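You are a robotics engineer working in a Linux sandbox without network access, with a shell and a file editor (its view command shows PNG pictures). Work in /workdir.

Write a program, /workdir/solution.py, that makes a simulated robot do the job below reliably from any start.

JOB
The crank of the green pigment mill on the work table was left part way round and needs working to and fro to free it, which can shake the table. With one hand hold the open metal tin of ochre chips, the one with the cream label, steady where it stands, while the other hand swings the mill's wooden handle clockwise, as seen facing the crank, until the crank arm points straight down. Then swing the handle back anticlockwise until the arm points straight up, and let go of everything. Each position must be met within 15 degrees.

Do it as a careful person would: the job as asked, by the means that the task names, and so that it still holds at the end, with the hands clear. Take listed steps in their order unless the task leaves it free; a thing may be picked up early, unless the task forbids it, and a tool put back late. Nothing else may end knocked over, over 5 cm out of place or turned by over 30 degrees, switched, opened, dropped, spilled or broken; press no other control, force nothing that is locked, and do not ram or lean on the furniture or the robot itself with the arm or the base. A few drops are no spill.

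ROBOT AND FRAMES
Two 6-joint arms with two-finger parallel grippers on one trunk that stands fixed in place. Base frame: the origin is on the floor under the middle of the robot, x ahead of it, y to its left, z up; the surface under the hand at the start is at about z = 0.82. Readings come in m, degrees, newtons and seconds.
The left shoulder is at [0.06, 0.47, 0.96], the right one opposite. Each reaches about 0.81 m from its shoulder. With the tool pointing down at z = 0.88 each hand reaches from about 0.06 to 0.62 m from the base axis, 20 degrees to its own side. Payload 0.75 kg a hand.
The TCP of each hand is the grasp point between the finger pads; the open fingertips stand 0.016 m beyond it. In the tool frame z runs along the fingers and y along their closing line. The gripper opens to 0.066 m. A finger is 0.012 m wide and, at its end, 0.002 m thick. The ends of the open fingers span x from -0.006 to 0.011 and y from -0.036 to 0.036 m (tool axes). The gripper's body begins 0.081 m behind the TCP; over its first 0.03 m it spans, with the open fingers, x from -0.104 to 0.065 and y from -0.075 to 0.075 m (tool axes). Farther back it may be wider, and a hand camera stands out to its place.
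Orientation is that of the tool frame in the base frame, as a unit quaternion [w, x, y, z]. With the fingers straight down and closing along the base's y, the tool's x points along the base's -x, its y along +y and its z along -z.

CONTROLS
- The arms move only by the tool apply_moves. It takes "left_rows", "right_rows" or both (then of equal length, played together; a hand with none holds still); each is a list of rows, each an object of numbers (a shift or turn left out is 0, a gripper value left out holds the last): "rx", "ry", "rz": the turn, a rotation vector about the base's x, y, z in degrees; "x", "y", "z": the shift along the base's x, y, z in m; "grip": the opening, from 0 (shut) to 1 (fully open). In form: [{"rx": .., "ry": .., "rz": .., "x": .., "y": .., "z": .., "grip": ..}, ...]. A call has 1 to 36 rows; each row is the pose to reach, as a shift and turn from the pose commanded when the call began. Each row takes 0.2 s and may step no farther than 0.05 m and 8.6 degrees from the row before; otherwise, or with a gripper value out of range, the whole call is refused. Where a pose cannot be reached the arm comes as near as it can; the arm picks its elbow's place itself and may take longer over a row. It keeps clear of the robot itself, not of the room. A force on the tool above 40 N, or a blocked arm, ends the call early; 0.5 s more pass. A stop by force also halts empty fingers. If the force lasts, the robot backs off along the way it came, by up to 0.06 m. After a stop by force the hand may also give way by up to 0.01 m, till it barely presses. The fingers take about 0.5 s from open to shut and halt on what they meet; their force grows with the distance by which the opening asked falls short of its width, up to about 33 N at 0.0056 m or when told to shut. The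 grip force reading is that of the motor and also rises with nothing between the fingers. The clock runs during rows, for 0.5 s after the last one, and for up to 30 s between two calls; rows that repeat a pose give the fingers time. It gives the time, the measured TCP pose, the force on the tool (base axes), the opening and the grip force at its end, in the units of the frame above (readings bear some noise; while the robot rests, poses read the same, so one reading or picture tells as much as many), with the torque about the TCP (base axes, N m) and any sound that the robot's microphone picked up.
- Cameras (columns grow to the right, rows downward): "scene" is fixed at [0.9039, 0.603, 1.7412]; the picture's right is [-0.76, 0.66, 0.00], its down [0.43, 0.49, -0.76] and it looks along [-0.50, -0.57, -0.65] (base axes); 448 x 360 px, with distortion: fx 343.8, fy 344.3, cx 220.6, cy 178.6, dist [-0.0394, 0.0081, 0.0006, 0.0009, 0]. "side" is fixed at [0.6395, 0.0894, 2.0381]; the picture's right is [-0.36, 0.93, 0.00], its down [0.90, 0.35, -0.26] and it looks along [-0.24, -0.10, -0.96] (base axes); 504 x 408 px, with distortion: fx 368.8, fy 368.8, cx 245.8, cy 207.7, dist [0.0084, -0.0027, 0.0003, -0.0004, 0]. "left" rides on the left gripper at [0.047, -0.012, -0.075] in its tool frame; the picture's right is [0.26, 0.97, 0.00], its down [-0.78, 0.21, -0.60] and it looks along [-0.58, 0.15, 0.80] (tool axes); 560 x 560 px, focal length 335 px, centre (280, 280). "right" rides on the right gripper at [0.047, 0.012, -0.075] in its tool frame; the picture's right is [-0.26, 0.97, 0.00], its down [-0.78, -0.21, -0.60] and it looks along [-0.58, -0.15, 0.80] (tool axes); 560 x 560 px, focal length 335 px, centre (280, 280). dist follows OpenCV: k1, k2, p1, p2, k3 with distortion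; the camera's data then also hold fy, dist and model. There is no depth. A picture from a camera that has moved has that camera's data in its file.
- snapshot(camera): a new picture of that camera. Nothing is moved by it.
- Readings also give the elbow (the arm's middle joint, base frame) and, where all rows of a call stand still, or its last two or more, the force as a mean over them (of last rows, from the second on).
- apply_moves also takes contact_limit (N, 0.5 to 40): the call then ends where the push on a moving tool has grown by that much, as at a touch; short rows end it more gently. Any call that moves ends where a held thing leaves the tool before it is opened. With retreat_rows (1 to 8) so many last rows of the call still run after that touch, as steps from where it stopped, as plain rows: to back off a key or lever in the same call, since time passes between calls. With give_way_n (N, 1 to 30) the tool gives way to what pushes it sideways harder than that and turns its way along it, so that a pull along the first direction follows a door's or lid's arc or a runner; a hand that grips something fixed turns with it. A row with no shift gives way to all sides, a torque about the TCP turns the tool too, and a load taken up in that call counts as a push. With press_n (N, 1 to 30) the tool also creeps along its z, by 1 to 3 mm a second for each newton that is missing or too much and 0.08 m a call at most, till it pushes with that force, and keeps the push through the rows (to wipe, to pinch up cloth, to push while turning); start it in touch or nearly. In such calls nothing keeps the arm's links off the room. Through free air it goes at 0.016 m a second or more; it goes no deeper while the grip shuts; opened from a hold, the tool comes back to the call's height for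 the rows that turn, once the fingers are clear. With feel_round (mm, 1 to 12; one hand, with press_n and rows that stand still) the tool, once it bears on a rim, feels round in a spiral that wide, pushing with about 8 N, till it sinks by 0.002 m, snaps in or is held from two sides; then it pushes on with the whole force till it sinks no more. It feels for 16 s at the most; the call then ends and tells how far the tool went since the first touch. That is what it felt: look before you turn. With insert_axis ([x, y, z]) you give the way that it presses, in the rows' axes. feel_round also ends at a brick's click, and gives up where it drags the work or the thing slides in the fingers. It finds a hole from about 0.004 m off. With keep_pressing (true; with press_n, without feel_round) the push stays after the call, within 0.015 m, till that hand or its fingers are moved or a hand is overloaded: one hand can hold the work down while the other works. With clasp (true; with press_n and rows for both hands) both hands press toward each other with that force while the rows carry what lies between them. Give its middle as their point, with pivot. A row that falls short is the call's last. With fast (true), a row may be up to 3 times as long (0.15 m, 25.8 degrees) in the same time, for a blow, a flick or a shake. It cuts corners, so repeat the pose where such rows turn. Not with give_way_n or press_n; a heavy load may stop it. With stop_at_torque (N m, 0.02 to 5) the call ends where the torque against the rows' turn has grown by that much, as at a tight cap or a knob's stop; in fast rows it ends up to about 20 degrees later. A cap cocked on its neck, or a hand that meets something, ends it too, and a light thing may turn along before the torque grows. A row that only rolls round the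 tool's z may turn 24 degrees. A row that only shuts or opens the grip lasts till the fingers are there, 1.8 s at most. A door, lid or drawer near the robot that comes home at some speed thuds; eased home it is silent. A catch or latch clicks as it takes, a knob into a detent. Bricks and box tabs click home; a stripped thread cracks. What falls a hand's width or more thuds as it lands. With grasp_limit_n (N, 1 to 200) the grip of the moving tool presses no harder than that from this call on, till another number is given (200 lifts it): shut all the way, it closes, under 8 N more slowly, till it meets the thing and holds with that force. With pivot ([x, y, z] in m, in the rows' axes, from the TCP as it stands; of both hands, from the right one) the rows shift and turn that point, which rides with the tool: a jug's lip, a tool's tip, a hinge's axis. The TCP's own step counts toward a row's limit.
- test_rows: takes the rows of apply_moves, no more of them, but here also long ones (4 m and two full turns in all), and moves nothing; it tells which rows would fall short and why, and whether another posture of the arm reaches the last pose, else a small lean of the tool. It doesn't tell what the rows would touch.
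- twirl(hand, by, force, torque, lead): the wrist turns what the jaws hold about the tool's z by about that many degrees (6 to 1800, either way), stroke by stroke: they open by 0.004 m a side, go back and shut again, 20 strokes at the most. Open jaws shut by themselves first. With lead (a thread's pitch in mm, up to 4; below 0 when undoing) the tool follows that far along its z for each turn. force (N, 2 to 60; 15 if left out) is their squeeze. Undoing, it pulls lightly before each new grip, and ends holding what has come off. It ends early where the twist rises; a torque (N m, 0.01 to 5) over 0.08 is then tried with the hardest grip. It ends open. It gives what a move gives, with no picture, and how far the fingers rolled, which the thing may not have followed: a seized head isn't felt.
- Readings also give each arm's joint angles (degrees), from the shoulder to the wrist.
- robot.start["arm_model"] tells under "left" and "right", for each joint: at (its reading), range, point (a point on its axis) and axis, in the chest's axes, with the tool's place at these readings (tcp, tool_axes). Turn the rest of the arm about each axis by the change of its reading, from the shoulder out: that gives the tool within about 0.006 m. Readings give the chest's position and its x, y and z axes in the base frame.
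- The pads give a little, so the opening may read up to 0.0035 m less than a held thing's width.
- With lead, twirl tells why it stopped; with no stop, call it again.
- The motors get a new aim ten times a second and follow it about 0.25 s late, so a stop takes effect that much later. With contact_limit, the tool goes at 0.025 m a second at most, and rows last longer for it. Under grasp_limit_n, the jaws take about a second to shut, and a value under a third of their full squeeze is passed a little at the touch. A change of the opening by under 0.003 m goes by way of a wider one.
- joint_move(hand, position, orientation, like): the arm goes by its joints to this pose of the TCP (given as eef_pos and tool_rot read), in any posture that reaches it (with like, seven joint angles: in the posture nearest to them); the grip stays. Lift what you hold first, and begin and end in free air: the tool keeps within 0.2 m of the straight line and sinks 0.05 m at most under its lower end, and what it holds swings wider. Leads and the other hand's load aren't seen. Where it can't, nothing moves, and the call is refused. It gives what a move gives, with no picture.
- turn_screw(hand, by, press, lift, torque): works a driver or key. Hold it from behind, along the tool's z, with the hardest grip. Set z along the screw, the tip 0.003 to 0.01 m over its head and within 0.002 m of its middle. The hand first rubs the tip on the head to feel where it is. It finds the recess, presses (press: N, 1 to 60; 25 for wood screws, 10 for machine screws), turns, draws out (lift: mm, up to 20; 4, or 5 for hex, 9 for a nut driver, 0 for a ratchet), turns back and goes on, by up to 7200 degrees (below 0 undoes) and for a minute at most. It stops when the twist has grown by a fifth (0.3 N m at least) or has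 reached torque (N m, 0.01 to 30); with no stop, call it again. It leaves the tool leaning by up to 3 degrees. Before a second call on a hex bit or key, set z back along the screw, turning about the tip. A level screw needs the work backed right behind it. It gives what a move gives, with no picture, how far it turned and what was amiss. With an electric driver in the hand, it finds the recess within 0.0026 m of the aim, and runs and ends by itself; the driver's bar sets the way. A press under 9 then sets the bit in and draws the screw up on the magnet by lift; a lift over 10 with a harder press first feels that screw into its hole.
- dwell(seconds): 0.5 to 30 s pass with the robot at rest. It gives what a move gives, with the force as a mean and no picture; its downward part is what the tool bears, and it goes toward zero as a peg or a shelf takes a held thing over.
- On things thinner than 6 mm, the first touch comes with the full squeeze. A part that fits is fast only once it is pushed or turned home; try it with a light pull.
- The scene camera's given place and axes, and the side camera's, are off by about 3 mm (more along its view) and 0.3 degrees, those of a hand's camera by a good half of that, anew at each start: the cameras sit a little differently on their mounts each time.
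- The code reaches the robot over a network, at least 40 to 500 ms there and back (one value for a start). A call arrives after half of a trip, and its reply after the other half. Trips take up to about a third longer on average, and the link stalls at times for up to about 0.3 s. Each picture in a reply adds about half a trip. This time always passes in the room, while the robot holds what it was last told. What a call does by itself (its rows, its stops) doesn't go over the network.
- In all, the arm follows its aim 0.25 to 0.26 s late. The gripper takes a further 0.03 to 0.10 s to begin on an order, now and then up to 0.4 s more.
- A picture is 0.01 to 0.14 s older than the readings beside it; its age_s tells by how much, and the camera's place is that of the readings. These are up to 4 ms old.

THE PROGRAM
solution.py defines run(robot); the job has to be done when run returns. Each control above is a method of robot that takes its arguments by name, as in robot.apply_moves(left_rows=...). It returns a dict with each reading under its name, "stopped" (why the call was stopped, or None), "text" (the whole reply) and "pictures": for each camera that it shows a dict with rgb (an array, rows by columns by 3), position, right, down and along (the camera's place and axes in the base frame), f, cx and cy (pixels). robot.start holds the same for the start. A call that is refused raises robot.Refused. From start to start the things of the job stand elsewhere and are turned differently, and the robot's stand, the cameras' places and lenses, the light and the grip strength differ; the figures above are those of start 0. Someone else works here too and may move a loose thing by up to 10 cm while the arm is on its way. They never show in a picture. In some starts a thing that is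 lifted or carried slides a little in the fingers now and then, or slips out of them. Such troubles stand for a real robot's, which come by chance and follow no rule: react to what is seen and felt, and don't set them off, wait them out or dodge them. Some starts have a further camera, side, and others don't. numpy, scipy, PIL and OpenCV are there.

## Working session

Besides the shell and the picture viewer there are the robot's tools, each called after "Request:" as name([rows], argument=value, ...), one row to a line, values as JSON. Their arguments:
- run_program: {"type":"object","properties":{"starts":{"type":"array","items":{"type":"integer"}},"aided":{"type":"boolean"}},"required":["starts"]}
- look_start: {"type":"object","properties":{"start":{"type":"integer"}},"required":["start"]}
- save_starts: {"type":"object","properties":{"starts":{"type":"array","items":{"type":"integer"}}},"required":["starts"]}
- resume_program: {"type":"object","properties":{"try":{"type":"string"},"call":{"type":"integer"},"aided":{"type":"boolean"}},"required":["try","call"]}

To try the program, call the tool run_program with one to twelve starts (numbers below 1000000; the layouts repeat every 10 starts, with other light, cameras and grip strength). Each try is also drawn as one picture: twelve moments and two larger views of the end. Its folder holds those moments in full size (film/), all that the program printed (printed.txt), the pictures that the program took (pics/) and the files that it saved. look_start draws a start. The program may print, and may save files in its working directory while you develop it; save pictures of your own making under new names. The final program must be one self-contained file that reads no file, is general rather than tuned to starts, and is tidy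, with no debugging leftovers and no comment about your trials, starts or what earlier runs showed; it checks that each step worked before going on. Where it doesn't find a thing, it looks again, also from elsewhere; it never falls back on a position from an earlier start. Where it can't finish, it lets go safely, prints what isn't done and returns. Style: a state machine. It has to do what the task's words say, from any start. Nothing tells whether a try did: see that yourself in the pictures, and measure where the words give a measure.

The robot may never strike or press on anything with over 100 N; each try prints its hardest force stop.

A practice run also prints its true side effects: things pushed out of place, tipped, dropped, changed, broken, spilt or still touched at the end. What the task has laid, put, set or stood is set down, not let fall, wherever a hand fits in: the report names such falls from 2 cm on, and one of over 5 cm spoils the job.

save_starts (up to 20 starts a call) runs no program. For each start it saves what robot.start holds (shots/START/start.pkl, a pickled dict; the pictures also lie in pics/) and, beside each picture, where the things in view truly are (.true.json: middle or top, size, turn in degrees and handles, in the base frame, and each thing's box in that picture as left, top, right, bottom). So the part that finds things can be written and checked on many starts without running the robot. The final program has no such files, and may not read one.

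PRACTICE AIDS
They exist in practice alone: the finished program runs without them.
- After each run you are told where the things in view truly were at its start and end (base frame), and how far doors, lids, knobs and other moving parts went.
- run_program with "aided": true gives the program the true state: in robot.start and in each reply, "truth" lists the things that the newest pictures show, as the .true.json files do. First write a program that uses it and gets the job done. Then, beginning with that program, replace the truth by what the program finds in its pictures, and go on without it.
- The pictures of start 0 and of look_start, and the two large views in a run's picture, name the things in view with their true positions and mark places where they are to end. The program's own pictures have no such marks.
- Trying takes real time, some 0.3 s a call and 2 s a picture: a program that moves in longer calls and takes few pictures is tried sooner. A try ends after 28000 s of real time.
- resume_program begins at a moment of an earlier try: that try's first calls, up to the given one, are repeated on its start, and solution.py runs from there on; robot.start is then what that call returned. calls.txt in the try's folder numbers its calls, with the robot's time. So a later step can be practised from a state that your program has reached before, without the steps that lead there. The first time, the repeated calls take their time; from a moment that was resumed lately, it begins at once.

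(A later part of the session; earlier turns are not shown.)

```bash
cd /workdir; ls dev; wc -l dev/p1_vision.py dev/p2_job.py dev/p3_dev.py; cat dev/p2_job.py
```

```text
ba.py
base.py
cal2.py
cams.pkl
data.py
err.pkl
ex1.py
ex2.py
ex3.py
ex4.py
ex5.py
full.py
geo.py
ik.py
mont.py
o1.txt
ov.py
p1_v11.bak
p1_v9.bak
p1_vision.py
p2_job.py
p2_v11.bak
p2_v9.bak
p3_dev.py
p4_exp.py
rep.py
sw.sh
t1.py
t10.py
t11.py
t2.py
t3.py
t4.py
t5.py
t6.py
t7.py
t8.py
t9.py
vis.py
  385 dev/p1_vision.py
  454 dev/p2_job.py
   59 dev/p3_dev.py
  898 total


# ----------------------------------------------------------------------------- motion

class Setback(Exception):
    """A step did not work out."""


class Hand:
    """One arm with its gripper and camera. All poses are as the readings give them."""

    MAX_ROWS = 36
    FRICTION_N = 20
    YIELD_PER_N = 0.0002

    def __init__(self, robot, side, readings, view_type):
        self.robot, self.side, self.readings, self.view_type = robot, side, readings, view_type
        model = robot.start["arm_model"][side]
        shoulder, elbow, wrist = np.array(model["point"])[[1, 3, 5]]
        self.shoulder = readings["chest position"] + shoulder @ np.array(readings["chest axes"])
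        self.arm_length = np.linalg.norm(elbow - shoulder) + np.linalg.norm(wrist - elbow)
        self.hand_length = np.linalg.norm(model["tcp"] - wrist)

    @property
    def position(self):
        return np.array(self.readings[f"{self.side}_eef_pos"])

    @property
    def rotation(self):
        return Rotation.from_quat(np.roll(self.readings[f"{self.side}_tool_rot"], -1)).as_matrix()

    @property
    def opening(self):
        return self.readings[f"{self.side}_opening"]

    def relief(self):
        """The shift that eases whatever force the joints' friction does not explain."""
        force = np.array(self.readings[f"{self.side}_wrist_force"])
        return self.YIELD_PER_N * force * (1 - self.FRICTION_N / max(np.linalg.norm(force), self.FRICTION_N))

    def is_at_ease(self, position, rotation):
        """Whether neither the elbow nor the wrist is nearly straight at that pose."""
        reach = position - self.hand_length * rotation[:, 2] - self.shoulder
        sideways = np.cross(Z, reach) / np.linalg.norm(reach[:2])
        return (self.arm_length - np.linalg.norm(reach) > LEAST_SPARE_REACH
                and abs(rotation[:, 2] @ sideways) > np.sin(np.radians(LEAST_WRIST_BEND)))

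    def look(self):
        reply = self.robot.snapshot(camera=self.side)
        return self.view_type(reply["pictures"][self.side], self.position, self.rotation, self.opening)

    def send(self, rows):
        reply = self.robot.apply_moves(**{f"{self.side}_rows": rows})
        self.readings.update(reply)
        if reply["stopped"]:
            raise Setback(f"the {self.side} hand was stopped: {reply['stopped']}")

    def play(self, moves):
        """Go through shifts and turns, six numbers each, from the pose last commanded."""
        self.send([dict(zip(("x", "y", "z", "rx", "ry", "rz"), map(float, move))) for move in moves])

    def go(self, position, rotation=None, pace=0.03):
        """Go in a straight line, at most pace metres a row."""
        swing = np.zeros(3) if rotation is None else turn_vector(rotation @ self.rotation.T)
        shift = position - self.position
        rows = int(max(np.linalg.norm(shift) / pace, np.linalg.norm(swing) / 7)) + 1
        calls = -(-rows // self.MAX_ROWS)
        shares = np.linspace(0, 1 / calls, -(-rows // calls) + 1)[1:]
        for _ in range(calls):
            self.play(np.outer(shares, np.r_[shift, swing]))

    def grip(self, *openings):
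        self.send([{"grip": float(opening)} for opening in openings])


def hand_axes(dip):
    """The fingers point ahead, dipped below the level by that angle, and close along y."""
    return turn((90 + dip) * Y)


Grasp = namedtuple("Grasp", "slant depth lead")


def in_mill_frame(grasp, angle):
    """The hand's pose on the handle at that crank angle.

    The handle doesn't spin on its arm, so the hand rolls with the crank. It slants
    toward the shaft's line and its roll leads the crank's, both of which keep the
    wide body of the gripper clear of what lies on the table.
    """
    position = turn(angle * X) @ [grasp.depth, 0, CRANK_RADIUS + 0.002]
    return position, turn((angle + grasp.lead - DOWN) * X) @ hand_axes(grasp.slant)


def way_off(angle):
    """From the handle to the free place in front of it; from low down it also rises."""
    return turn(angle * X) @ [-0.068, 0, 0.035 * min(0, np.cos(np.radians(angle)))]


def at_mill(mill, grasp, angle, offset=0.0):
    """The hand's pose on the handle, or offset from it, for a mill seen at that pose."""
    position, rotation = in_mill_frame(grasp, angle)
    axes = turn(mill[3:6])
    return mill[:3] + axes @ (position + offset), axes @ rotation


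class Arc:
    """The poses that the hand must read while it truly follows the handle.

    The readings' error changes as the wrist rolls. Sightings of the mill at several
    rolls give that change, and the sighting at the handle itself anchors it.
    """

    def __init__(self, grasp, sightings, anchor):
        self.grasp = grasp
        self.weights = np.linalg.lstsq([self.terms(angle) for angle, _ in sightings],
                                       [offset for _, offset in sightings], rcond=None)[0]
        angle, offset = anchor
        self.weights[0] += offset - self.terms(angle) @ self.weights

    @staticmethod
    def sighting(angle, mill, hand_position):
        """What a pose in the mill's frame lacks to be the reading, at that roll."""
        truly = turn(mill[3:6]).T @ (hand_position - mill[:3])
        return angle, np.r_[hand_position - truly, mill[3:6]]

    @staticmethod
    def terms(angle):
        return np.array([1, np.cos(np.radians(angle)), np.sin(np.radians(angle))])

    def pose(self, angle):
        offset = self.terms(angle) @ self.weights
        position, rotation = in_mill_frame(self.grasp, angle)
        return position + offset[:3], turn(offset[3:]) @ rotation

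    def angle_at(self, position):
        return min(np.arange(UP - 30, DOWN + 30, 0.5), key=lambda a: np.linalg.norm(self.pose(a)[0] - position))


# -------------------------------------------------------------------------------- job

UP, DOWN = 0, 180
STRETCH = 24
SWING_TOLERANCE = 3
FINAL_TOLERANCE = 9
GRASPS = [Grasp(25, -0.09, 18), Grasp(21, -0.097, 18), Grasp(27, -0.09, 0), Grasp(17, -0.1, 18)]
LEAST_SPARE_REACH = 0.028
LEAST_WRIST_BEND = 9
SURVEY_OFFSET = np.array([-0.1, 0, 0.04])
REVERSAL_SAG = 0.012
HANDLE_OPENINGS = (0.015, 0.028)

TIN_GRIP_OPENING = 0.62
PAD_OFFSET = 0.003
HOVER_HEIGHT = 0.05
PINCH_HEIGHT = -0.012
TIN_LOOKOUTS = [(0.28, 0.27), (0.4, 0.22), (0.4, 0.45), (0.26, 0.1), (0.26, 0.5), (0.4, 0.1), (0.35, 0.65)]

MAX_VISITS = 5


class Job:
    """The state machine. Each state is a method that returns the next state, or None."""

    def __init__(self, robot):
        self.robot = robot
        readings = dict(robot.start)
        self.left = Hand(robot, "left", readings, TinView)
        self.right = Hand(robot, "right", readings, MillView)
        self.tin = None
        self.mill = None
        self.grasp = GRASPS[0]
        self.sightings = []
        self.arc = None
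        self.aim = None
        self.at_tin = False
        self.at_handle = False
        self.went_down = False
        self.came_up = False

    def run(self):
        after_setback = {
            self.find_mill: self.find_mill,
            self.choose_grasp: self.find_mill,
            self.survey_swing: self.find_mill,
            self.find_tin: self.find_tin,
            self.hover_over_tin: self.find_tin,
            self.pinch_tin: self.find_tin,
            self.line_up_with_handle: self.survey_swing,
            self.grip_handle: self.inspect_crank,
            self.swing_down: self.inspect_crank,
            self.swing_up: self.inspect_crank,
            self.inspect_crank: self.inspect_crank,
        }
        visits = Counter()
        state = self.find_mill
        while state is not None:
            visits[state] += 1
            if visits[state] > MAX_VISITS:
                print(f"Giving up at {state.__name__}.")
                state = self.finish
            try:
                state = state()
            except (Setback, self.robot.Refused) as setback:
                print(f"{state.__name__}: {setback}")
                state = after_setback.get(state)

    # States

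    def find_mill(self):
        self.leave_handle()
        ahead = self.right.position[1]
        for aside in (0, 0.07, -0.07, 0.18, -0.18):
            self.right.go(np.array([0.45, ahead + aside, TABLE_Z + 0.3]), hand_axes(45))
            view = self.right.look()
            pivots = box(np.arange(0.66, 0.95, 0.04), ahead + aside + np.array([-0.09, 0, 0.09]),
                         [TABLE_Z + PIVOT_HEIGHT])
            fit = search_mill(view, [np.r_[pivot, roll * X] for pivot in pivots for roll in (-4, 0, 4)])
            if is_mill(view, fit) and shows_crank(fit):
                self.mill = fit.pose
                return self.choose_grasp
        raise Setback("the mill is not in sight")

    def choose_grasp(self):
        """From close by, take the first grasp that the arm can keep all through the swing."""
        if not self.look_from_front(DOWN):
            raise Setback("the mill is not where it seemed to be")
        self.grasp = next(filter(self.is_workable, GRASPS), GRASPS[-1])
        return self.survey_swing

    def survey_swing(self):
        """Go through the swing in free air, to learn how the readings err along it."""
        self.leave_handle()
        self.sightings = []
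        for angle in np.linspace(DOWN, UP, 5):
            if self.look_from_front(angle):
                self.sightings.append(Arc.sighting(angle, self.mill, self.right.position))
        if len(self.sightings) < 4:
            raise Setback("lost sight of the mill")
        return self.line_up_with_handle if self.holds_tin() else self.find_tin

    def find_tin(self):
        self.leave_handle()
        self.leave_tin()
        self.tin = None
        for x, y in TIN_LOOKOUTS:
            self.left.go(np.array([x, y, TABLE_Z + 0.34]), hand_axes(90))
            if self.see_tin():
                return self.hover_over_tin
        raise Setback("the tin is not in sight")

    def hover_over_tin(self):
        self.left.go(*self.at_tin_wall(0.11))
        self.left.grip(TIN_GRIP_OPENING)
        for _ in range(7):
            if not self.see_tin():
                raise Setback("the tin is no longer where it was")
            if self.near_tin_wall(HOVER_HEIGHT, (0.007, 0.006, 0.012)):
                return self.pinch_tin
            self.left.go(*self.at_tin_wall(HOVER_HEIGHT), pace=0.02)
        raise Setback("the hand does not settle over the tin")

    def pinch_tin(self):
        """The tin is wider than the gripper opens, so one finger goes inside its wall."""
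        self.at_tin = True
        for _ in range(6):
            self.left.go(*self.at_tin_wall(PINCH_HEIGHT), pace=0.012)
            if not (self.see_tin() and self.near_tin_wall(PINCH_HEIGHT, (0.018, 0.014, 0.04))):
                raise Setback("the tin's wall is not between the fingers")
            if self.near_tin_wall(PINCH_HEIGHT, (0.003, 0.002, 0.006)):
                break
        self.left.grip(0.45, 0.3, 0.2, 0.12, 0.06, 0, 0)
        if not self.holds_tin():
            raise Setback("the fingers missed the tin's wall")
        return self.line_up_with_handle

    def line_up_with_handle(self):
        if not UP - 15 < self.mill[6] < DOWN + 15:
            raise Setback("the crank stands outside the wrist's range")
        seen = self.look_from_front(self.mill[6], with_crank=True)
        for _ in range(7):
            if not seen:
                raise Setback("lost sight of the handle")
            position, rotation = at_mill(self.mill, self.grasp, self.mill[6], way_off(self.mill[6]))
            if not self.correction(position, (0.01, 0.006, 0.007)).any():
                return self.grip_handle if self.holds_tin() else self.find_tin
            self.right.go(position, rotation, pace=0.02)
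            seen = self.see_mill(with_crank=True)
        raise Setback("the hand does not settle in front of the handle")

    def grip_handle(self):
        self.at_handle = True
        position, rotation = at_mill(self.mill, self.grasp, self.mill[6])
        shift = position - self.right.position
        for _ in range(4):
            self.right.go(self.right.position + shift, rotation, pace=0.012)
            if not self.see_mill():
                raise Setback("the handle is not between the fingers")
            position, rotation = at_mill(self.mill, self.grasp, self.mill[6])
            shift = self.correction(position, (0.007, 0.004, 0.005))
            if not shift.any():
                break
        self.aim = self.mill[6]
        self.arc = Arc(self.grasp, self.sightings, Arc.sighting(self.aim, self.mill, self.right.position))
        self.right.grip(0.7, 0.5, 0.35, 0, 0)
        self.check_handle_grip()
        return self.swing_up if self.went_down else self.swing_down

    def swing_down(self):
        self.swing(DOWN)
        self.went_down = True
        return self.swing_up if self.holds_tin() else self.find_tin

    def swing_up(self):
        self.swing(UP)
        return self.inspect_crank

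    def inspect_crank(self):
        """Let go of the handle and see where the crank has come to rest."""
        self.leave_handle()
        if not self.look_from_front(self.mill[6], with_crank=True):
            raise Setback("the crank is not in sight")
        self.came_up = self.went_down and abs(self.mill[6] - UP) < FINAL_TOLERANCE
        return self.finish if self.came_up else self.line_up_with_handle

    def finish(self):
        for step in (self.leave_handle, self.leave_tin, self.withdraw):
            for _ in range(3):
                try:
                    step()
                    break
                except (Setback, self.robot.Refused) as setback:
                    print(f"{step.__name__}: {setback}")
        checks = {
            "swinging the crank down": self.went_down,
            "swinging the crank back up": self.came_up,
            "letting go": not (self.at_handle or self.at_tin),
        }
        undone = [what for what, done in checks.items() if not done]
        print("Not done: " + "; ".join(undone) + "." if undone else "Done.")

    # The tin

    def see_tin(self):
        fit = search_tin(self.left.look(), self.tin)
        if fit is not None:
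            self.tin = fit.pose
        return fit is not None

    def at_tin_wall(self, height):
        """The pose astride the tin's wall, with the fingers closing across the line of reach."""
        dx, dy, _ = self.tin[:3] - self.left.shoulder
        axes = turn(self.tin[3:6]) @ turn(np.degrees(np.arctan2(dy, dx)) * Z)
        return self.tin[:3] + axes @ [PAD_OFFSET, TIN_WALL / 2 - TIN_RADIUS, height], axes @ hand_axes(90)

    def near_tin_wall(self, height, limits):
        """Whether the hand is that near its pose at the wall, along each of the tool's axes."""
        miss = (self.at_tin_wall(height)[0] - self.left.position) @ self.left.rotation
        return (abs(miss) < limits).all()

    def holds_tin(self):
        return (self.at_tin and self.left.opening < 0.008 and (self.see_tin() or self.see_tin())
                and self.near_tin_wall(PINCH_HEIGHT, (0.014, 0.009, 0.015)))

    def leave_tin(self):
        if self.at_tin:
            self.left.grip(TIN_GRIP_OPENING, TIN_GRIP_OPENING)
            if self.left.opening < 0.025:
                raise Setback("the left fingers did not open")
            self.left.go(self.left.position + 0.09 * Z, pace=0.015)
            self.at_tin = False

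    # The crank

    def see_mill(self, with_crank=False):
        view = self.right.look()
        fit = track_mill(view, self.mill)
        seen = is_mill(view, fit) and shows_crank(fit) if with_crank else is_mill(view, fit, least_score=0.55)
        if seen:
            self.mill = fit.pose
        return seen

    def look_from_front(self, angle, with_crank=False):
        """Look at the mill, rolled as for that crank angle; if need be, also from either side."""
        for aside in (0, 0.025, -0.025):
            self.right.go(*at_mill(self.mill, self.grasp, angle, SURVEY_OFFSET + aside * Y))
            if self.see_mill(with_crank):
                return True
        return False

    def is_workable(self, grasp):
        poses = (in_mill_frame(grasp, angle) for angle in np.linspace(UP, DOWN, 7))
        return all(self.right.is_at_ease(self.mill[:3] + position, rotation) for position, rotation in poses)

    def correction(self, position, limits):
        """The right hand's way there: along the handle, across the crank arm and along it.

        Parts within their limits are left out, since needless small moves upset the soft joints.
        """
        axes = turn(self.mill[3:6]) @ turn(self.mill[6] * X)
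        miss = (position - self.right.position) @ axes
        return axes @ np.where(abs(miss) < limits, 0, miss)

    def check_handle_grip(self):
        if not HANDLE_OPENINGS[0] < self.right.opening < HANDLE_OPENINGS[1]:
            raise Setback("the fingers do not hold the handle")

    def swing(self, goal):
        """Follow the arc in short stretches, till the hand reads that the crank is there."""
        stops = 0
        for _ in range(18):
            self.check_handle_grip()
            angle = self.mill[6] = self.arc.angle_at(self.right.position)
            left_over = goal - angle
            if abs(left_over) <= SWING_TOLERANCE:
                return
            if abs(self.aim - angle) > STRETCH:
                break
            try:
                self.follow_arc(np.clip(left_over if abs(left_over) < 15 else 0.7 * left_over, -STRETCH, STRETCH))
            except Setback:
                # Friction in the stretched arm can trip the force stop; a jam trips it again.
                stops += 1
                self.aim = self.mill[6] = self.arc.angle_at(self.right.position)
                if stops > 1:
                    raise
        raise Setback("the crank does not follow")

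    def follow_arc(self, stretch):
        origin, origin_rotation = self.arc.pose(self.aim)
        moves = []
        for share in np.linspace(0, 1, int(abs(stretch) / 5) + 2)[1:]:
            position, rotation = self.arc.pose(self.aim + share * stretch)
            moves.append(np.r_[position - origin + share * self.right.relief(),
                               turn_vector(rotation @ origin_rotation.T)])
        self.right.play(moves)
        self.aim += stretch

    def leave_handle(self):
        if self.at_handle:
            self.right.grip(1, 1)
            if self.right.opening < 0.045:
                raise Setback("the right fingers did not open")
            way = turn(self.mill[3:6]) @ way_off(self.mill[6]) + REVERSAL_SAG * Z
            self.right.go(self.right.position + way, pace=0.015)
            self.at_handle = False

    def withdraw(self):
        self.right.go(self.right.position - 0.06 * X + 0.03 * Z)
        self.left.go(np.r_[self.left.position[:2], TABLE_Z + 0.26])


def run(robot):
    Job(robot).run()
```

```bash
cd /workdir; cat dev/p1_vision.py; cat dev/p3_dev.py; cat dev/sw.sh; cat dev/rep.py
```

```text
"""Hold the ochre tin with the left hand while the right hand works the mill's crank.

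The arms' readings are several degrees off the truth, so each hand finds its thing
with its own camera, by fitting the thing's outline to the edges in the picture, and
moves by what it sees. Crank angles count clockwise from straight up, as seen facing
the crank. Lengths are in metres and angles in degrees.
"""
import itertools
from collections import Counter, namedtuple

import cv2
import numpy as np
from scipy.spatial.transform import Rotation

TABLE_Z = 0.82
X, Y, Z = np.eye(3)

TIN_RADIUS = 0.036
TIN_WALL = 0.0018
TIN_HEIGHT = 0.085

# The mill's frame: origin where the shaft leaves the body, x into the mill, z up.
PIVOT_HEIGHT = 0.172
CRANK_RADIUS = 0.078
HANDLE_RADIUS = 0.0114
HANDLE_ROOT = -0.0373
HANDLE_END = -0.1168


# --------------------------------------------------------------------------- geometry

def turn(vector):
    """Rotation matrix of a rotation vector."""
    return cv2.Rodrigues(np.radians(np.asarray(vector, float)))[0]


def turn_vector(matrix):
    return Rotation.from_matrix(matrix).as_rotvec(degrees=True)


def wrap(angle):
    return (angle + 180) % 360 - 180


def box(xs, ys, zs):
    return np.array(list(itertools.product(xs, ys, zs)), float)


def bevelled_box(xs, ys, zs, bevel):
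    low, high = np.array([xs, ys, zs]).T
    return np.vstack([box(*np.c_[low + bevel * cut, high - bevel * cut]) for cut in 1 - np.eye(3)])


def circle(centre, radius, u, v):
    angles = np.linspace(0, 2 * np.pi, 48, endpoint=False)[:, None]
    return np.asarray(centre) + radius * (np.cos(angles) * u + np.sin(angles) * v)


# A shape is a list of convex parts, each given by its corners, the foremost first.
HANDLE_CAP = circle([HANDLE_END, 0, CRANK_RADIUS], HANDLE_RADIUS, Y, Z)
CRANK_PARTS = [
    HANDLE_CAP,
    np.vstack([HANDLE_CAP, HANDLE_CAP + (HANDLE_ROOT - HANDLE_END) * X]),
    bevelled_box([HANDLE_ROOT, -0.0327], [-0.009, 0.009], [-0.0067, 0.0878], 0.001),
]
FIXED_PARTS = [
    box([0], [-0.0302, 0.0302], [-0.0418, -0.0213]),
    np.vstack([circle([0.0506, 0, 0.032], 0.0168, X, Y), circle([0.0506, 0, 0.1108], 0.0658, X, Y)]),
    bevelled_box([0, 0.105], [-0.0445, 0.0445], [-0.047, 0.032], 0.003),
    bevelled_box([0.098, 0.134], [-0.0232, 0.0232], [-0.159, 0], 0.003),
]
CAP, HANDLE, ARM, NAME_PLATE, HOPPER, BODY, POST = range(7)

TIN_MOUTH = circle([0, 0, 0], TIN_RADIUS - TIN_WALL, X, Y)

# One finger in the tool frame, with the gripper shut.
FINGER = np.vstack([
    box([-0.007, 0.008], [-0.002, 0.004], [0.018]),
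    box([-0.018, 0.022], [-0.002, 0.03], [-0.045]),
    box([-0.024, 0.0], [-0.002, 0.044], [-0.036]),
    box([-0.022, 0.0], [-0.002, 0.04], [-0.08]),
])


def place(parts, pose):
    """Parts at a pose: position, then rotation vector."""
    rotation = turn(pose[3:6])
    return [pose[:3] + part @ rotation.T for part in parts]


def tin_shape(pose):
    """The tin's mouth, with its middle at the pose."""
    return place([TIN_MOUTH], pose)


def bare_mill_shape(pose):
    return place(FIXED_PARTS, pose)


def mill_shape(pose):
    """The whole mill; the pose's seventh number is the crank angle."""
    crank = turn(pose[6] * X)
    return place([part @ crank.T for part in CRANK_PARTS] + FIXED_PARTS, pose)


# ----------------------------------------------------------------------------- vision

Fit = namedtuple("Fit", "score pose support")

CHANNEL_WEIGHTS = np.float32([1, 2, 2])
EDGE_CONTRAST = 6.0


class View:
    """A picture of a hand camera, placed where the hand's readings put it."""

    def __init__(self, picture, position, rotation, opening):
        self.origin = np.asarray(picture["position"], float)
        self.axes = np.column_stack([picture["right"], picture["down"], picture["along"]])
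        self.focal = picture["f"]
        self.centre = np.array([picture["cx"], picture["cy"]]) - 0.5
        lab = cv2.cvtColor(np.asarray(picture["rgb"], np.float32) / 255, cv2.COLOR_RGB2Lab)
        self.lab = cv2.GaussianBlur(lab, (0, 0), 0.7)

        self.fingers = np.zeros(lab.shape[:2], np.uint8)
        for side in (-1, 1):
            corners = (FINGER + opening / 2 * Y) * [1, side, 1]
            self.fill(self.fingers, position + corners @ rotation.T, 1)
        self.edges = cv2.GaussianBlur(self.edge_field() * (1 - self.fingers[..., None]), (0, 0), 2.0)

    def project(self, points):
        local = (points - self.origin) @ self.axes
        return self.focal * local[..., :2] / np.maximum(local[..., 2:], 0.005) + self.centre

    def ray(self, pixel):
        direction = self.axes @ np.r_[(pixel - self.centre) / self.focal, 1]
        return direction / np.linalg.norm(direction)

    def fill(self, mask, corners, value):
        cv2.fillConvexPoly(mask, cv2.convexHull(self.project(corners).round().astype(np.int32)), value)

    def colours(self, parts):
        """The Lab values of the pixels that each part covers."""
        owner = np.zeros_like(self.fingers)
        for number in range(len(parts), 0, -1):
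            self.fill(owner, parts[number - 1], number)
        owner[self.fingers > 0] = 0
        return [self.lab[owner == number + 1] for number in range(len(parts))]


class MillView(View):
    """Counts any change of colour as an edge. Directions are kept as doubled angles."""

    POINTS_PER_PART = 90

    def edge_field(self):
        gx, gy = gradients(self.lab * CHANNEL_WEIGHTS)
        xx, xy, yy = (gx * gx).sum(2), (gx * gy).sum(2), (gy * gy).sum(2)
        return np.dstack([xx - yy, 2 * xy]) / (xx + yy + EDGE_CONTRAST ** 2)[..., None]

    @staticmethod
    def edge_code(nx, ny):
        return nx * nx - ny * ny, 2 * nx * ny

    @staticmethod
    def contrast(inside, outside):
        return np.linalg.norm((outside - inside) * CHANNEL_WEIGHTS, axis=-1)


class TinView(View):
    """Counts only steps from dark to bright, as from the tin's inside to its rim."""

    POINTS_PER_PART = 270

    def edge_field(self):
        field = np.dstack(gradients(self.lab[..., 0]))
        return field / np.sqrt((field ** 2).sum(2, keepdims=True) + (2 * EDGE_CONTRAST) ** 2)

    @staticmethod
    def edge_code(nx, ny):
        return nx, ny

    @staticmethod
    def contrast(inside, outside):
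        return np.maximum(outside[..., 0] - inside[..., 0], 0)


def gradients(image):
    return cv2.Sobel(image, -1, 1, 0, scale=0.25), cv2.Sobel(image, -1, 0, 1, scale=0.25)


def sample(image, pixels, border=cv2.BORDER_REPLICATE):
    return cv2.remap(image, pixels.astype(np.float32), None, cv2.INTER_LINEAR, borderMode=border, borderValue=1)


class Outline:
    """Points along what a view shows of the silhouettes of a shape's parts."""

    def __init__(self, view, parts):
        self.view = view
        hidden = view.fingers.copy()
        rows, offset = [], 0
        for number, corners in enumerate(parts):
            pixels = view.project(corners)
            first = cv2.convexHull(pixels.astype(np.float32), returnPoints=False)[:, 0]
            second = np.roll(first, -1)
            sides = pixels[second] - pixels[first]
            lengths = np.linalg.norm(sides, axis=1) + 1e-9
            ends = np.cumsum(lengths)
            at = np.linspace(0, ends[-1], int(np.clip(ends[-1] / 3, 16, view.POINTS_PER_PART)), endpoint=False)
            side = np.searchsorted(ends, at, side="right")
            share = 1 - (ends[side] - at) / lengths[side]
            points = pixels[first[side]] + sides[side] * share[:, None]
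            normals = sides[side, ::-1] * [1, -1] / lengths[side, None]
            seen = sample(hidden, points[None], cv2.BORDER_CONSTANT)[0] == 0
            rows.append(np.c_[first[side] + offset, second[side] + offset,
                              np.full(len(at), number), share, normals, points][seen])
            polygon = pixels[first].round().astype(np.int32)
            cv2.fillConvexPoly(hidden, polygon, 1)
            cv2.polylines(hidden, [polygon], True, 1, 3)
            offset += len(corners)
        rows = np.vstack(rows)
        self.first, self.second, self.part = rows[:, :3].astype(int).T
        self.share, self.normals, self.points = rows[:, 3:4], rows[:, 4:6], rows[:, 6:8]

    def __len__(self):
        return len(self.points)

    def outward_shift(self, parts):
        """How far each point goes along its normal if the parts move there."""
        pixels = self.view.project(np.vstack(parts))
        moved = pixels[self.first] * (1 - self.share) + pixels[self.second] * self.share
        return ((moved - self.points) * self.normals).sum(1)

    def agreement(self, span):
        """Summed agreement with the picture's edges, for each shift of up to span pixels."""
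        edges = cv2.copyMakeBorder(self.view.edges, *[span + 1] * 4, cv2.BORDER_CONSTANT)
        size = 2 * span + 1
        total = np.zeros((size, size), np.float32)
        for (u, v), (nx, ny) in zip(self.points.round().astype(int) + 1, self.normals.tolist()):
            patch, code = edges[v:v + size, u:u + size], self.view.edge_code(nx, ny)
            total += patch[..., 0] * code[0] + patch[..., 1] * code[1]
        return total


def slide(view, shape, pose, span):
    """Swing a pose about the camera to where its outline meets most edges."""
    outline = Outline(view, shape(pose))
    if len(outline) < 20:
        return Fit(0.0, pose, None)
    _, best, _, at = cv2.minMaxLoc(outline.agreement(span))
    middle = outline.points.mean(0)
    swing = np.degrees(np.cross(view.ray(middle), view.ray(middle + at - span)))
    position = view.origin + turn(swing) @ (pose[:3] - view.origin)
    return Fit(best / (len(outline) + 40), np.r_[position, pose[3:]], None)


def refine(view, shape, prior, spread, reaches=(8, 6, 4, 3, 2, 2)):
    """Draw a shape's outline onto the nearest edges; support is each part's share of edge."""
    pose = prior
    for reach in reaches:
        parts = shape(pose)
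        outline = Outline(view, parts)
        if len(outline) < 20:
            return Fit(0.0, pose, np.zeros(len(parts)))
        slopes = np.column_stack([100 * outline.outward_shift(shape(pose + nudge))
                                  for nudge in np.diag(spread) / 100])
        offsets = np.arange(-reach - 1.5, reach + 1.6, 0.5)
        profiles = sample(view.lab, outline.points[:, None] + outline.normals[:, None] * offsets[:, None])
        contrast = view.contrast(profiles[:, :-4], profiles[:, 4:]) ** 2
        inner, offsets = contrast[:, 1:-1], offsets[3:-3]
        peaks = (inner >= contrast[:, :-2]) & (inner >= contrast[:, 2:])
        strength = peaks * inner / (inner + EDGE_CONTRAST ** 2)
        step = np.zeros(len(pose))
        for width in np.geomspace(reach, max(1, reach / 4), 5):
            pull = strength * np.exp(-0.5 * ((offsets - (slopes @ step)[:, None]) / width) ** 2)
            total = pull.sum(1) + 1e-9
            weighted = slopes.T * total / (total + 0.3) / (4 * width)
            step = np.linalg.solve(weighted @ slopes + np.eye(len(pose)),
                                   weighted @ (pull @ offsets / total) - (pose - prior) / spread)
        pose = pose + step * spread
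    hits = pull.max(1)
    counts = np.bincount(outline.part, minlength=len(parts))
    return Fit(hits.sum() / (len(hits) + 10), pose, np.bincount(outline.part, hits, len(parts)) / (counts + 1))


def best_of(fits, count=1):
    return sorted(fits, key=lambda fit: -fit.score)[:count]


MILL_SPREAD = np.array([0.03, 0.03, 0.03, 6, 6, 6, 20])
MILL_TILTS = np.vstack([np.zeros(3), np.eye(3), -np.eye(3)])


def is_mill(view, fit, least_score=0.62):
    """The edges are in place, and the body is greener than the handle or the name plate."""
    if fit.score < least_score:
        return False
    colours = view.colours(mill_shape(fit.pose))
    if len(colours[BODY]) < 100:
        return False
    body = np.median(colours[BODY], axis=0)
    return any(len(colours[part]) > 30 and np.median(colours[part][:, channel]) > body[channel] + 4
               for part, channel in ((CAP, 1), (NAME_PLATE, 2)))


def shows_crank(fit):
    return fit.support[[CAP, HANDLE]].max() > 0.5 and fit.support[ARM] > 0.3


def polish_mill(view, poses):
    """The best fit from these poses, shaken out of side minima by small tilts."""
    fit, = best_of(refine(view, mill_shape, pose, MILL_SPREAD) for pose in poses)
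    for size in (6, 3, 1.5):
        shaken = [fit.pose + np.r_[0, 0, 0, size * tilt, 0] for tilt in MILL_TILTS]
        fit, = best_of([fit] + [refine(view, mill_shape, pose, MILL_SPREAD) for pose in shaken])
    return fit


def search_mill(view, guesses):
    """Find the mill near any of the guessed poses, with its crank at any angle."""
    slid = best_of((slide(view, bare_mill_shape, guess, 50) for guess in guesses), 8)
    bare, = best_of(refine(view, bare_mill_shape, fit.pose, MILL_SPREAD[:6]) for fit in slid)
    cranks = [slide(view, lambda pose: mill_shape(pose)[:NAME_PLATE], np.r_[bare.pose, angle], 8)
              for angle in range(-90, 270, 5)]
    return polish_mill(view, [np.r_[bare.pose, fit.pose[6]] for fit in best_of(cranks, 6)])


def track_mill(view, pose):
    """Find the mill again after a move of the hand."""
    guesses = [pose + np.r_[depth * X, 0, 0, 0, 0] for depth in (-0.01, 0, 0.01)]
    fit = polish_mill(view, [pose] + [slide(view, mill_shape, guess, 40).pose for guess in guesses])
    if is_mill(view, fit):
        return fit
    return best_of([fit, search_mill(view, [guess[:6] for guess in guesses])])[0]


TIN_SPREAD = np.array([0.03, 0.03, 0.03, 2, 2, 1])
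TIN_REACHES = (5, 3, 2, 2)


def is_tin(view, fit):
    """A bright rim of the tin's size and height, round a dark, ochre-brown inside."""
    if fit.score < 0.55 or abs(fit.pose[2] - TABLE_Z - TIN_HEIGHT) > 0.04:
        return False
    inside, = view.colours(tin_shape(fit.pose))
    light, red, yellow = np.median(inside, axis=0)
    return light < 40 and yellow > max(red, 2)


def rim_guesses(view, height):
    """Poses of the best rings of about the tin's size in a level plane at that height."""
    cell = 0.002
    xs, ys = np.arange(0.1, 0.75, cell), np.arange(-0.15, 0.85, cell)
    grid = np.dstack(np.broadcast_arrays(xs[:, None], ys[None], height))
    pixels = view.project(grid)
    light = sample(view.lab[..., 0], pixels)
    seen = sample(view.fingers, pixels, cv2.BORDER_CONSTANT) == 0
    dark = np.clip((55 - cv2.blur(light, (21, 21))) / 30, 0, 1)
    gx, gy = gradients(light)
    scale = seen / np.sqrt(gx * gx + gy * gy + (2 * EDGE_CONTRAST) ** 2)
    dy, dx = np.mgrid[-24:25, -24:25] * cell
    distance = np.hypot(dx, dy)
    guesses = []
    for size in np.linspace(0.88, 1.12, 7):
        radius = size * (TIN_RADIUS - TIN_WALL)
        ring = np.exp(-((distance - radius) / cell) ** 2)
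        ring /= ring.sum() * radius
        response = dark * (cv2.filter2D(gx * scale, -1, ring * dx) + cv2.filter2D(gy * scale, -1, ring * dy))
        for _ in range(3):
            column, row = cv2.minMaxLoc(response)[3]
            guesses.append(np.r_[view.origin + (grid[row, column] - view.origin) / size, 0, 0, 0])
            cv2.circle(response, (column, row), 10, 0, -1)
    return guesses


def search_tin(view, last_seen):
    """The best fit that passes for the tin, near where it was or anywhere else, or None."""
    if last_seen is None:
        guesses = rim_guesses(view, TABLE_Z + TIN_HEIGHT)
    else:
        guesses = rim_guesses(view, last_seen[2]) + [
            slide(view, tin_shape, last_seen + np.r_[rise * Z, 0, 0, 0], 45).pose for rise in (0, 0.004)]
    fits = (refine(view, tin_shape, guess, TIN_SPREAD, TIN_REACHES) for guess in guesses)
    return next((fit for fit in best_of(fits, None) if is_tin(view, fit)), None)


# ---- development logging
import pickle as _pk
_LOG=[]; _TXT=[]
def _say(*a): _TXT.append(' '.join(str(x) for x in a))
_send=Hand.send
def _s(self,rows):
    try: _send(self,rows)
    finally:
        L=self.readings;h=self.side
        _say('  ',h[0],'t',L['time_s'],'p',L[h+'_eef_pos'],'F',L[h+'_wrist_force'],'M',L[h+'_moment'],'op',L[h+'_opening'],L[h+'_gripper_force'],'q',np.round(L[h+'_joint angles']).astype(int),[v for k,v in L.items() if 'sound' in k or 'heard' in k] or '')
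_s0=_s
def _s(self,rows):
    try: _s0(self,rows)
    finally:
        for t in self.readings.get('truth',[]):
            if t['name'] in('mortar','pestle'):
                k=(t['centre'],t['yaw'])
                if _SEEN.get(t['name'])!=k: _say('     MOVED',t['name'],k)
                _SEEN[t['name']]=k
_SEEN={}
Hand.send=_s
def _look(self):
    reply=self.robot.snapshot(camera=self.side)
    rd={k:v for k,v in {**self.readings,**reply}.items() if k not in('pictures','arm_model')}
    _LOG.append(dict(tag='',cam=self.side,pic=reply['pictures'][self.side],read=rd))
    for t in reply.get('truth',[]):
        if t['name']=='ochre tin' and self.side=='left': _say('     true tin',t['centre'],t['yaw'],t['tilt'],t['foot_top_z'])
        if t['name']=='mill crank' and self.side=='right': _say('     true crank',t['now'])
    return self.view_type(reply["pictures"][self.side], self.position, self.rotation, self.opening)
Hand.look=_look
_ism=is_mill
def is_mill(view,fit,**k):
    ok=_ism(view,fit,**k); line='     mill #%d %s %.2f %s %s %s'%(len(_LOG)-1,ok,fit.score,fit.support.round(1),(fit.pose[:3]*1000).round(),fit.pose[3:].round(1))
    if _TXT[-1]!=line: _say(line)
    return ok
_st=search_tin
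def search_tin(view,h):
    fit=_st(view,h); _say('     tin #%d'%(len(_LOG)-1),*([None] if fit is None else ['%.2f'%fit.score,(fit.pose[:3]*1000).round(1),fit.pose[3:5].round(1)])); return fit
_aa=Arc.angle_at
def _a(self,p):
    a=_aa(self,p); _say('     aim %.1f angle'%_JOB.aim,a,'off',((p-self.pose(a)[0])*1000).round(1),[t['now'] for t in _JOB.right.readings.get('truth',[]) if t['name']=='mill crank'] or ''); return a
Arc.angle_at=_a
_ntw=Job.near_tin_wall
def _n(self,h,lim):
    ok=_ntw(self,h,lim); _say('     miss',(((self.at_tin_wall(h)[0]-self.left.position)@self.left.rotation)*1000).round(1),lim,ok); return ok
Job.near_tin_wall=_n
def _wrap(name):
    f=getattr(Job,name)
    def g(self): _say('STATE',name,*([self.grasp] if name=='grip_handle' else [])); return f(self)
    g.__name__=name; setattr(Job,name,g)
for _m in 'find_mill choose_grasp survey_swing find_tin hover_over_tin pinch_tin line_up_with_handle grip_handle swing_down swing_up inspect_crank finish'.split(): _wrap(_m)
def run(robot):
    global _JOB
    try:
        _JOB=Job(robot); _JOB.run()
    finally:
        _pk.dump(_LOG,open('log.pkl','wb')); open('trace.txt','w').write('\n'.join(_TXT)+'\n')
grep -vE "true|miss|tin #" ../runs/$1/trace.txt | sed -n '/STATE grip_handle/,/STATE inspect/p' | sed 's/M \[/M[/; s/  */ /g' | awk '/^ aim/{printf "  || %s",$0; next}{printf "\n%s",$0}' | cut -c1-210
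import sys,glob,re,numpy as np
for f in sorted(glob.glob(f'../runs/{sys.argv[1]}/trace.txt')):
    L=open(f).read().split('\n'); st=None; seq=[]; Fm=0; off=0; ops=[]; ms=[]; ts=[]; tt=[]; bad=0
    for l in L:
        if l.startswith('STATE'): st=l.split()[1]; seq.append([st,0])
        elif re.match(r'   [lr] t',l):
            seq[-1][1]+=1
            F=np.linalg.norm(eval(re.search(r'F (\[.*?\])',l)[1])); Fm=max(Fm,F)
            if st.startswith('swing'): ops.append(float(re.search(r'op (\S+)',l)[1]))
        elif 'angle' in l and 'off' in l: off=max(off,np.linalg.norm([float(x) for x in re.search(r'off \[(.*?)\]',l)[1].split()]))
        elif 'mill #' in l: ms.append(float(l.split()[3])); bad+='False' in l
        elif 'tin #' in l: ts.append(0 if 'None' in l else float(l.split()[2]))
        elif 'true tin' in l: m=re.search(r'(\[.*?\]) (\S+) (\S+)',l); tt.append(eval(m[1])+[float(m[2]),float(m[3])])
    ab=lambda s:''.join(w[0] for w in s.split('_'))
    print(f.split('/')[2],' '.join(f'{ab(s)}{n}' for s,n in seq),'| F %.0f off %.1f op %s mill %.2f (%d) tin %.2f'%(Fm,off,min(ops or [0]),min(ms),bad,min(ts or [0])),'tilt',max([t[4] for t in tt] or [None]))
```

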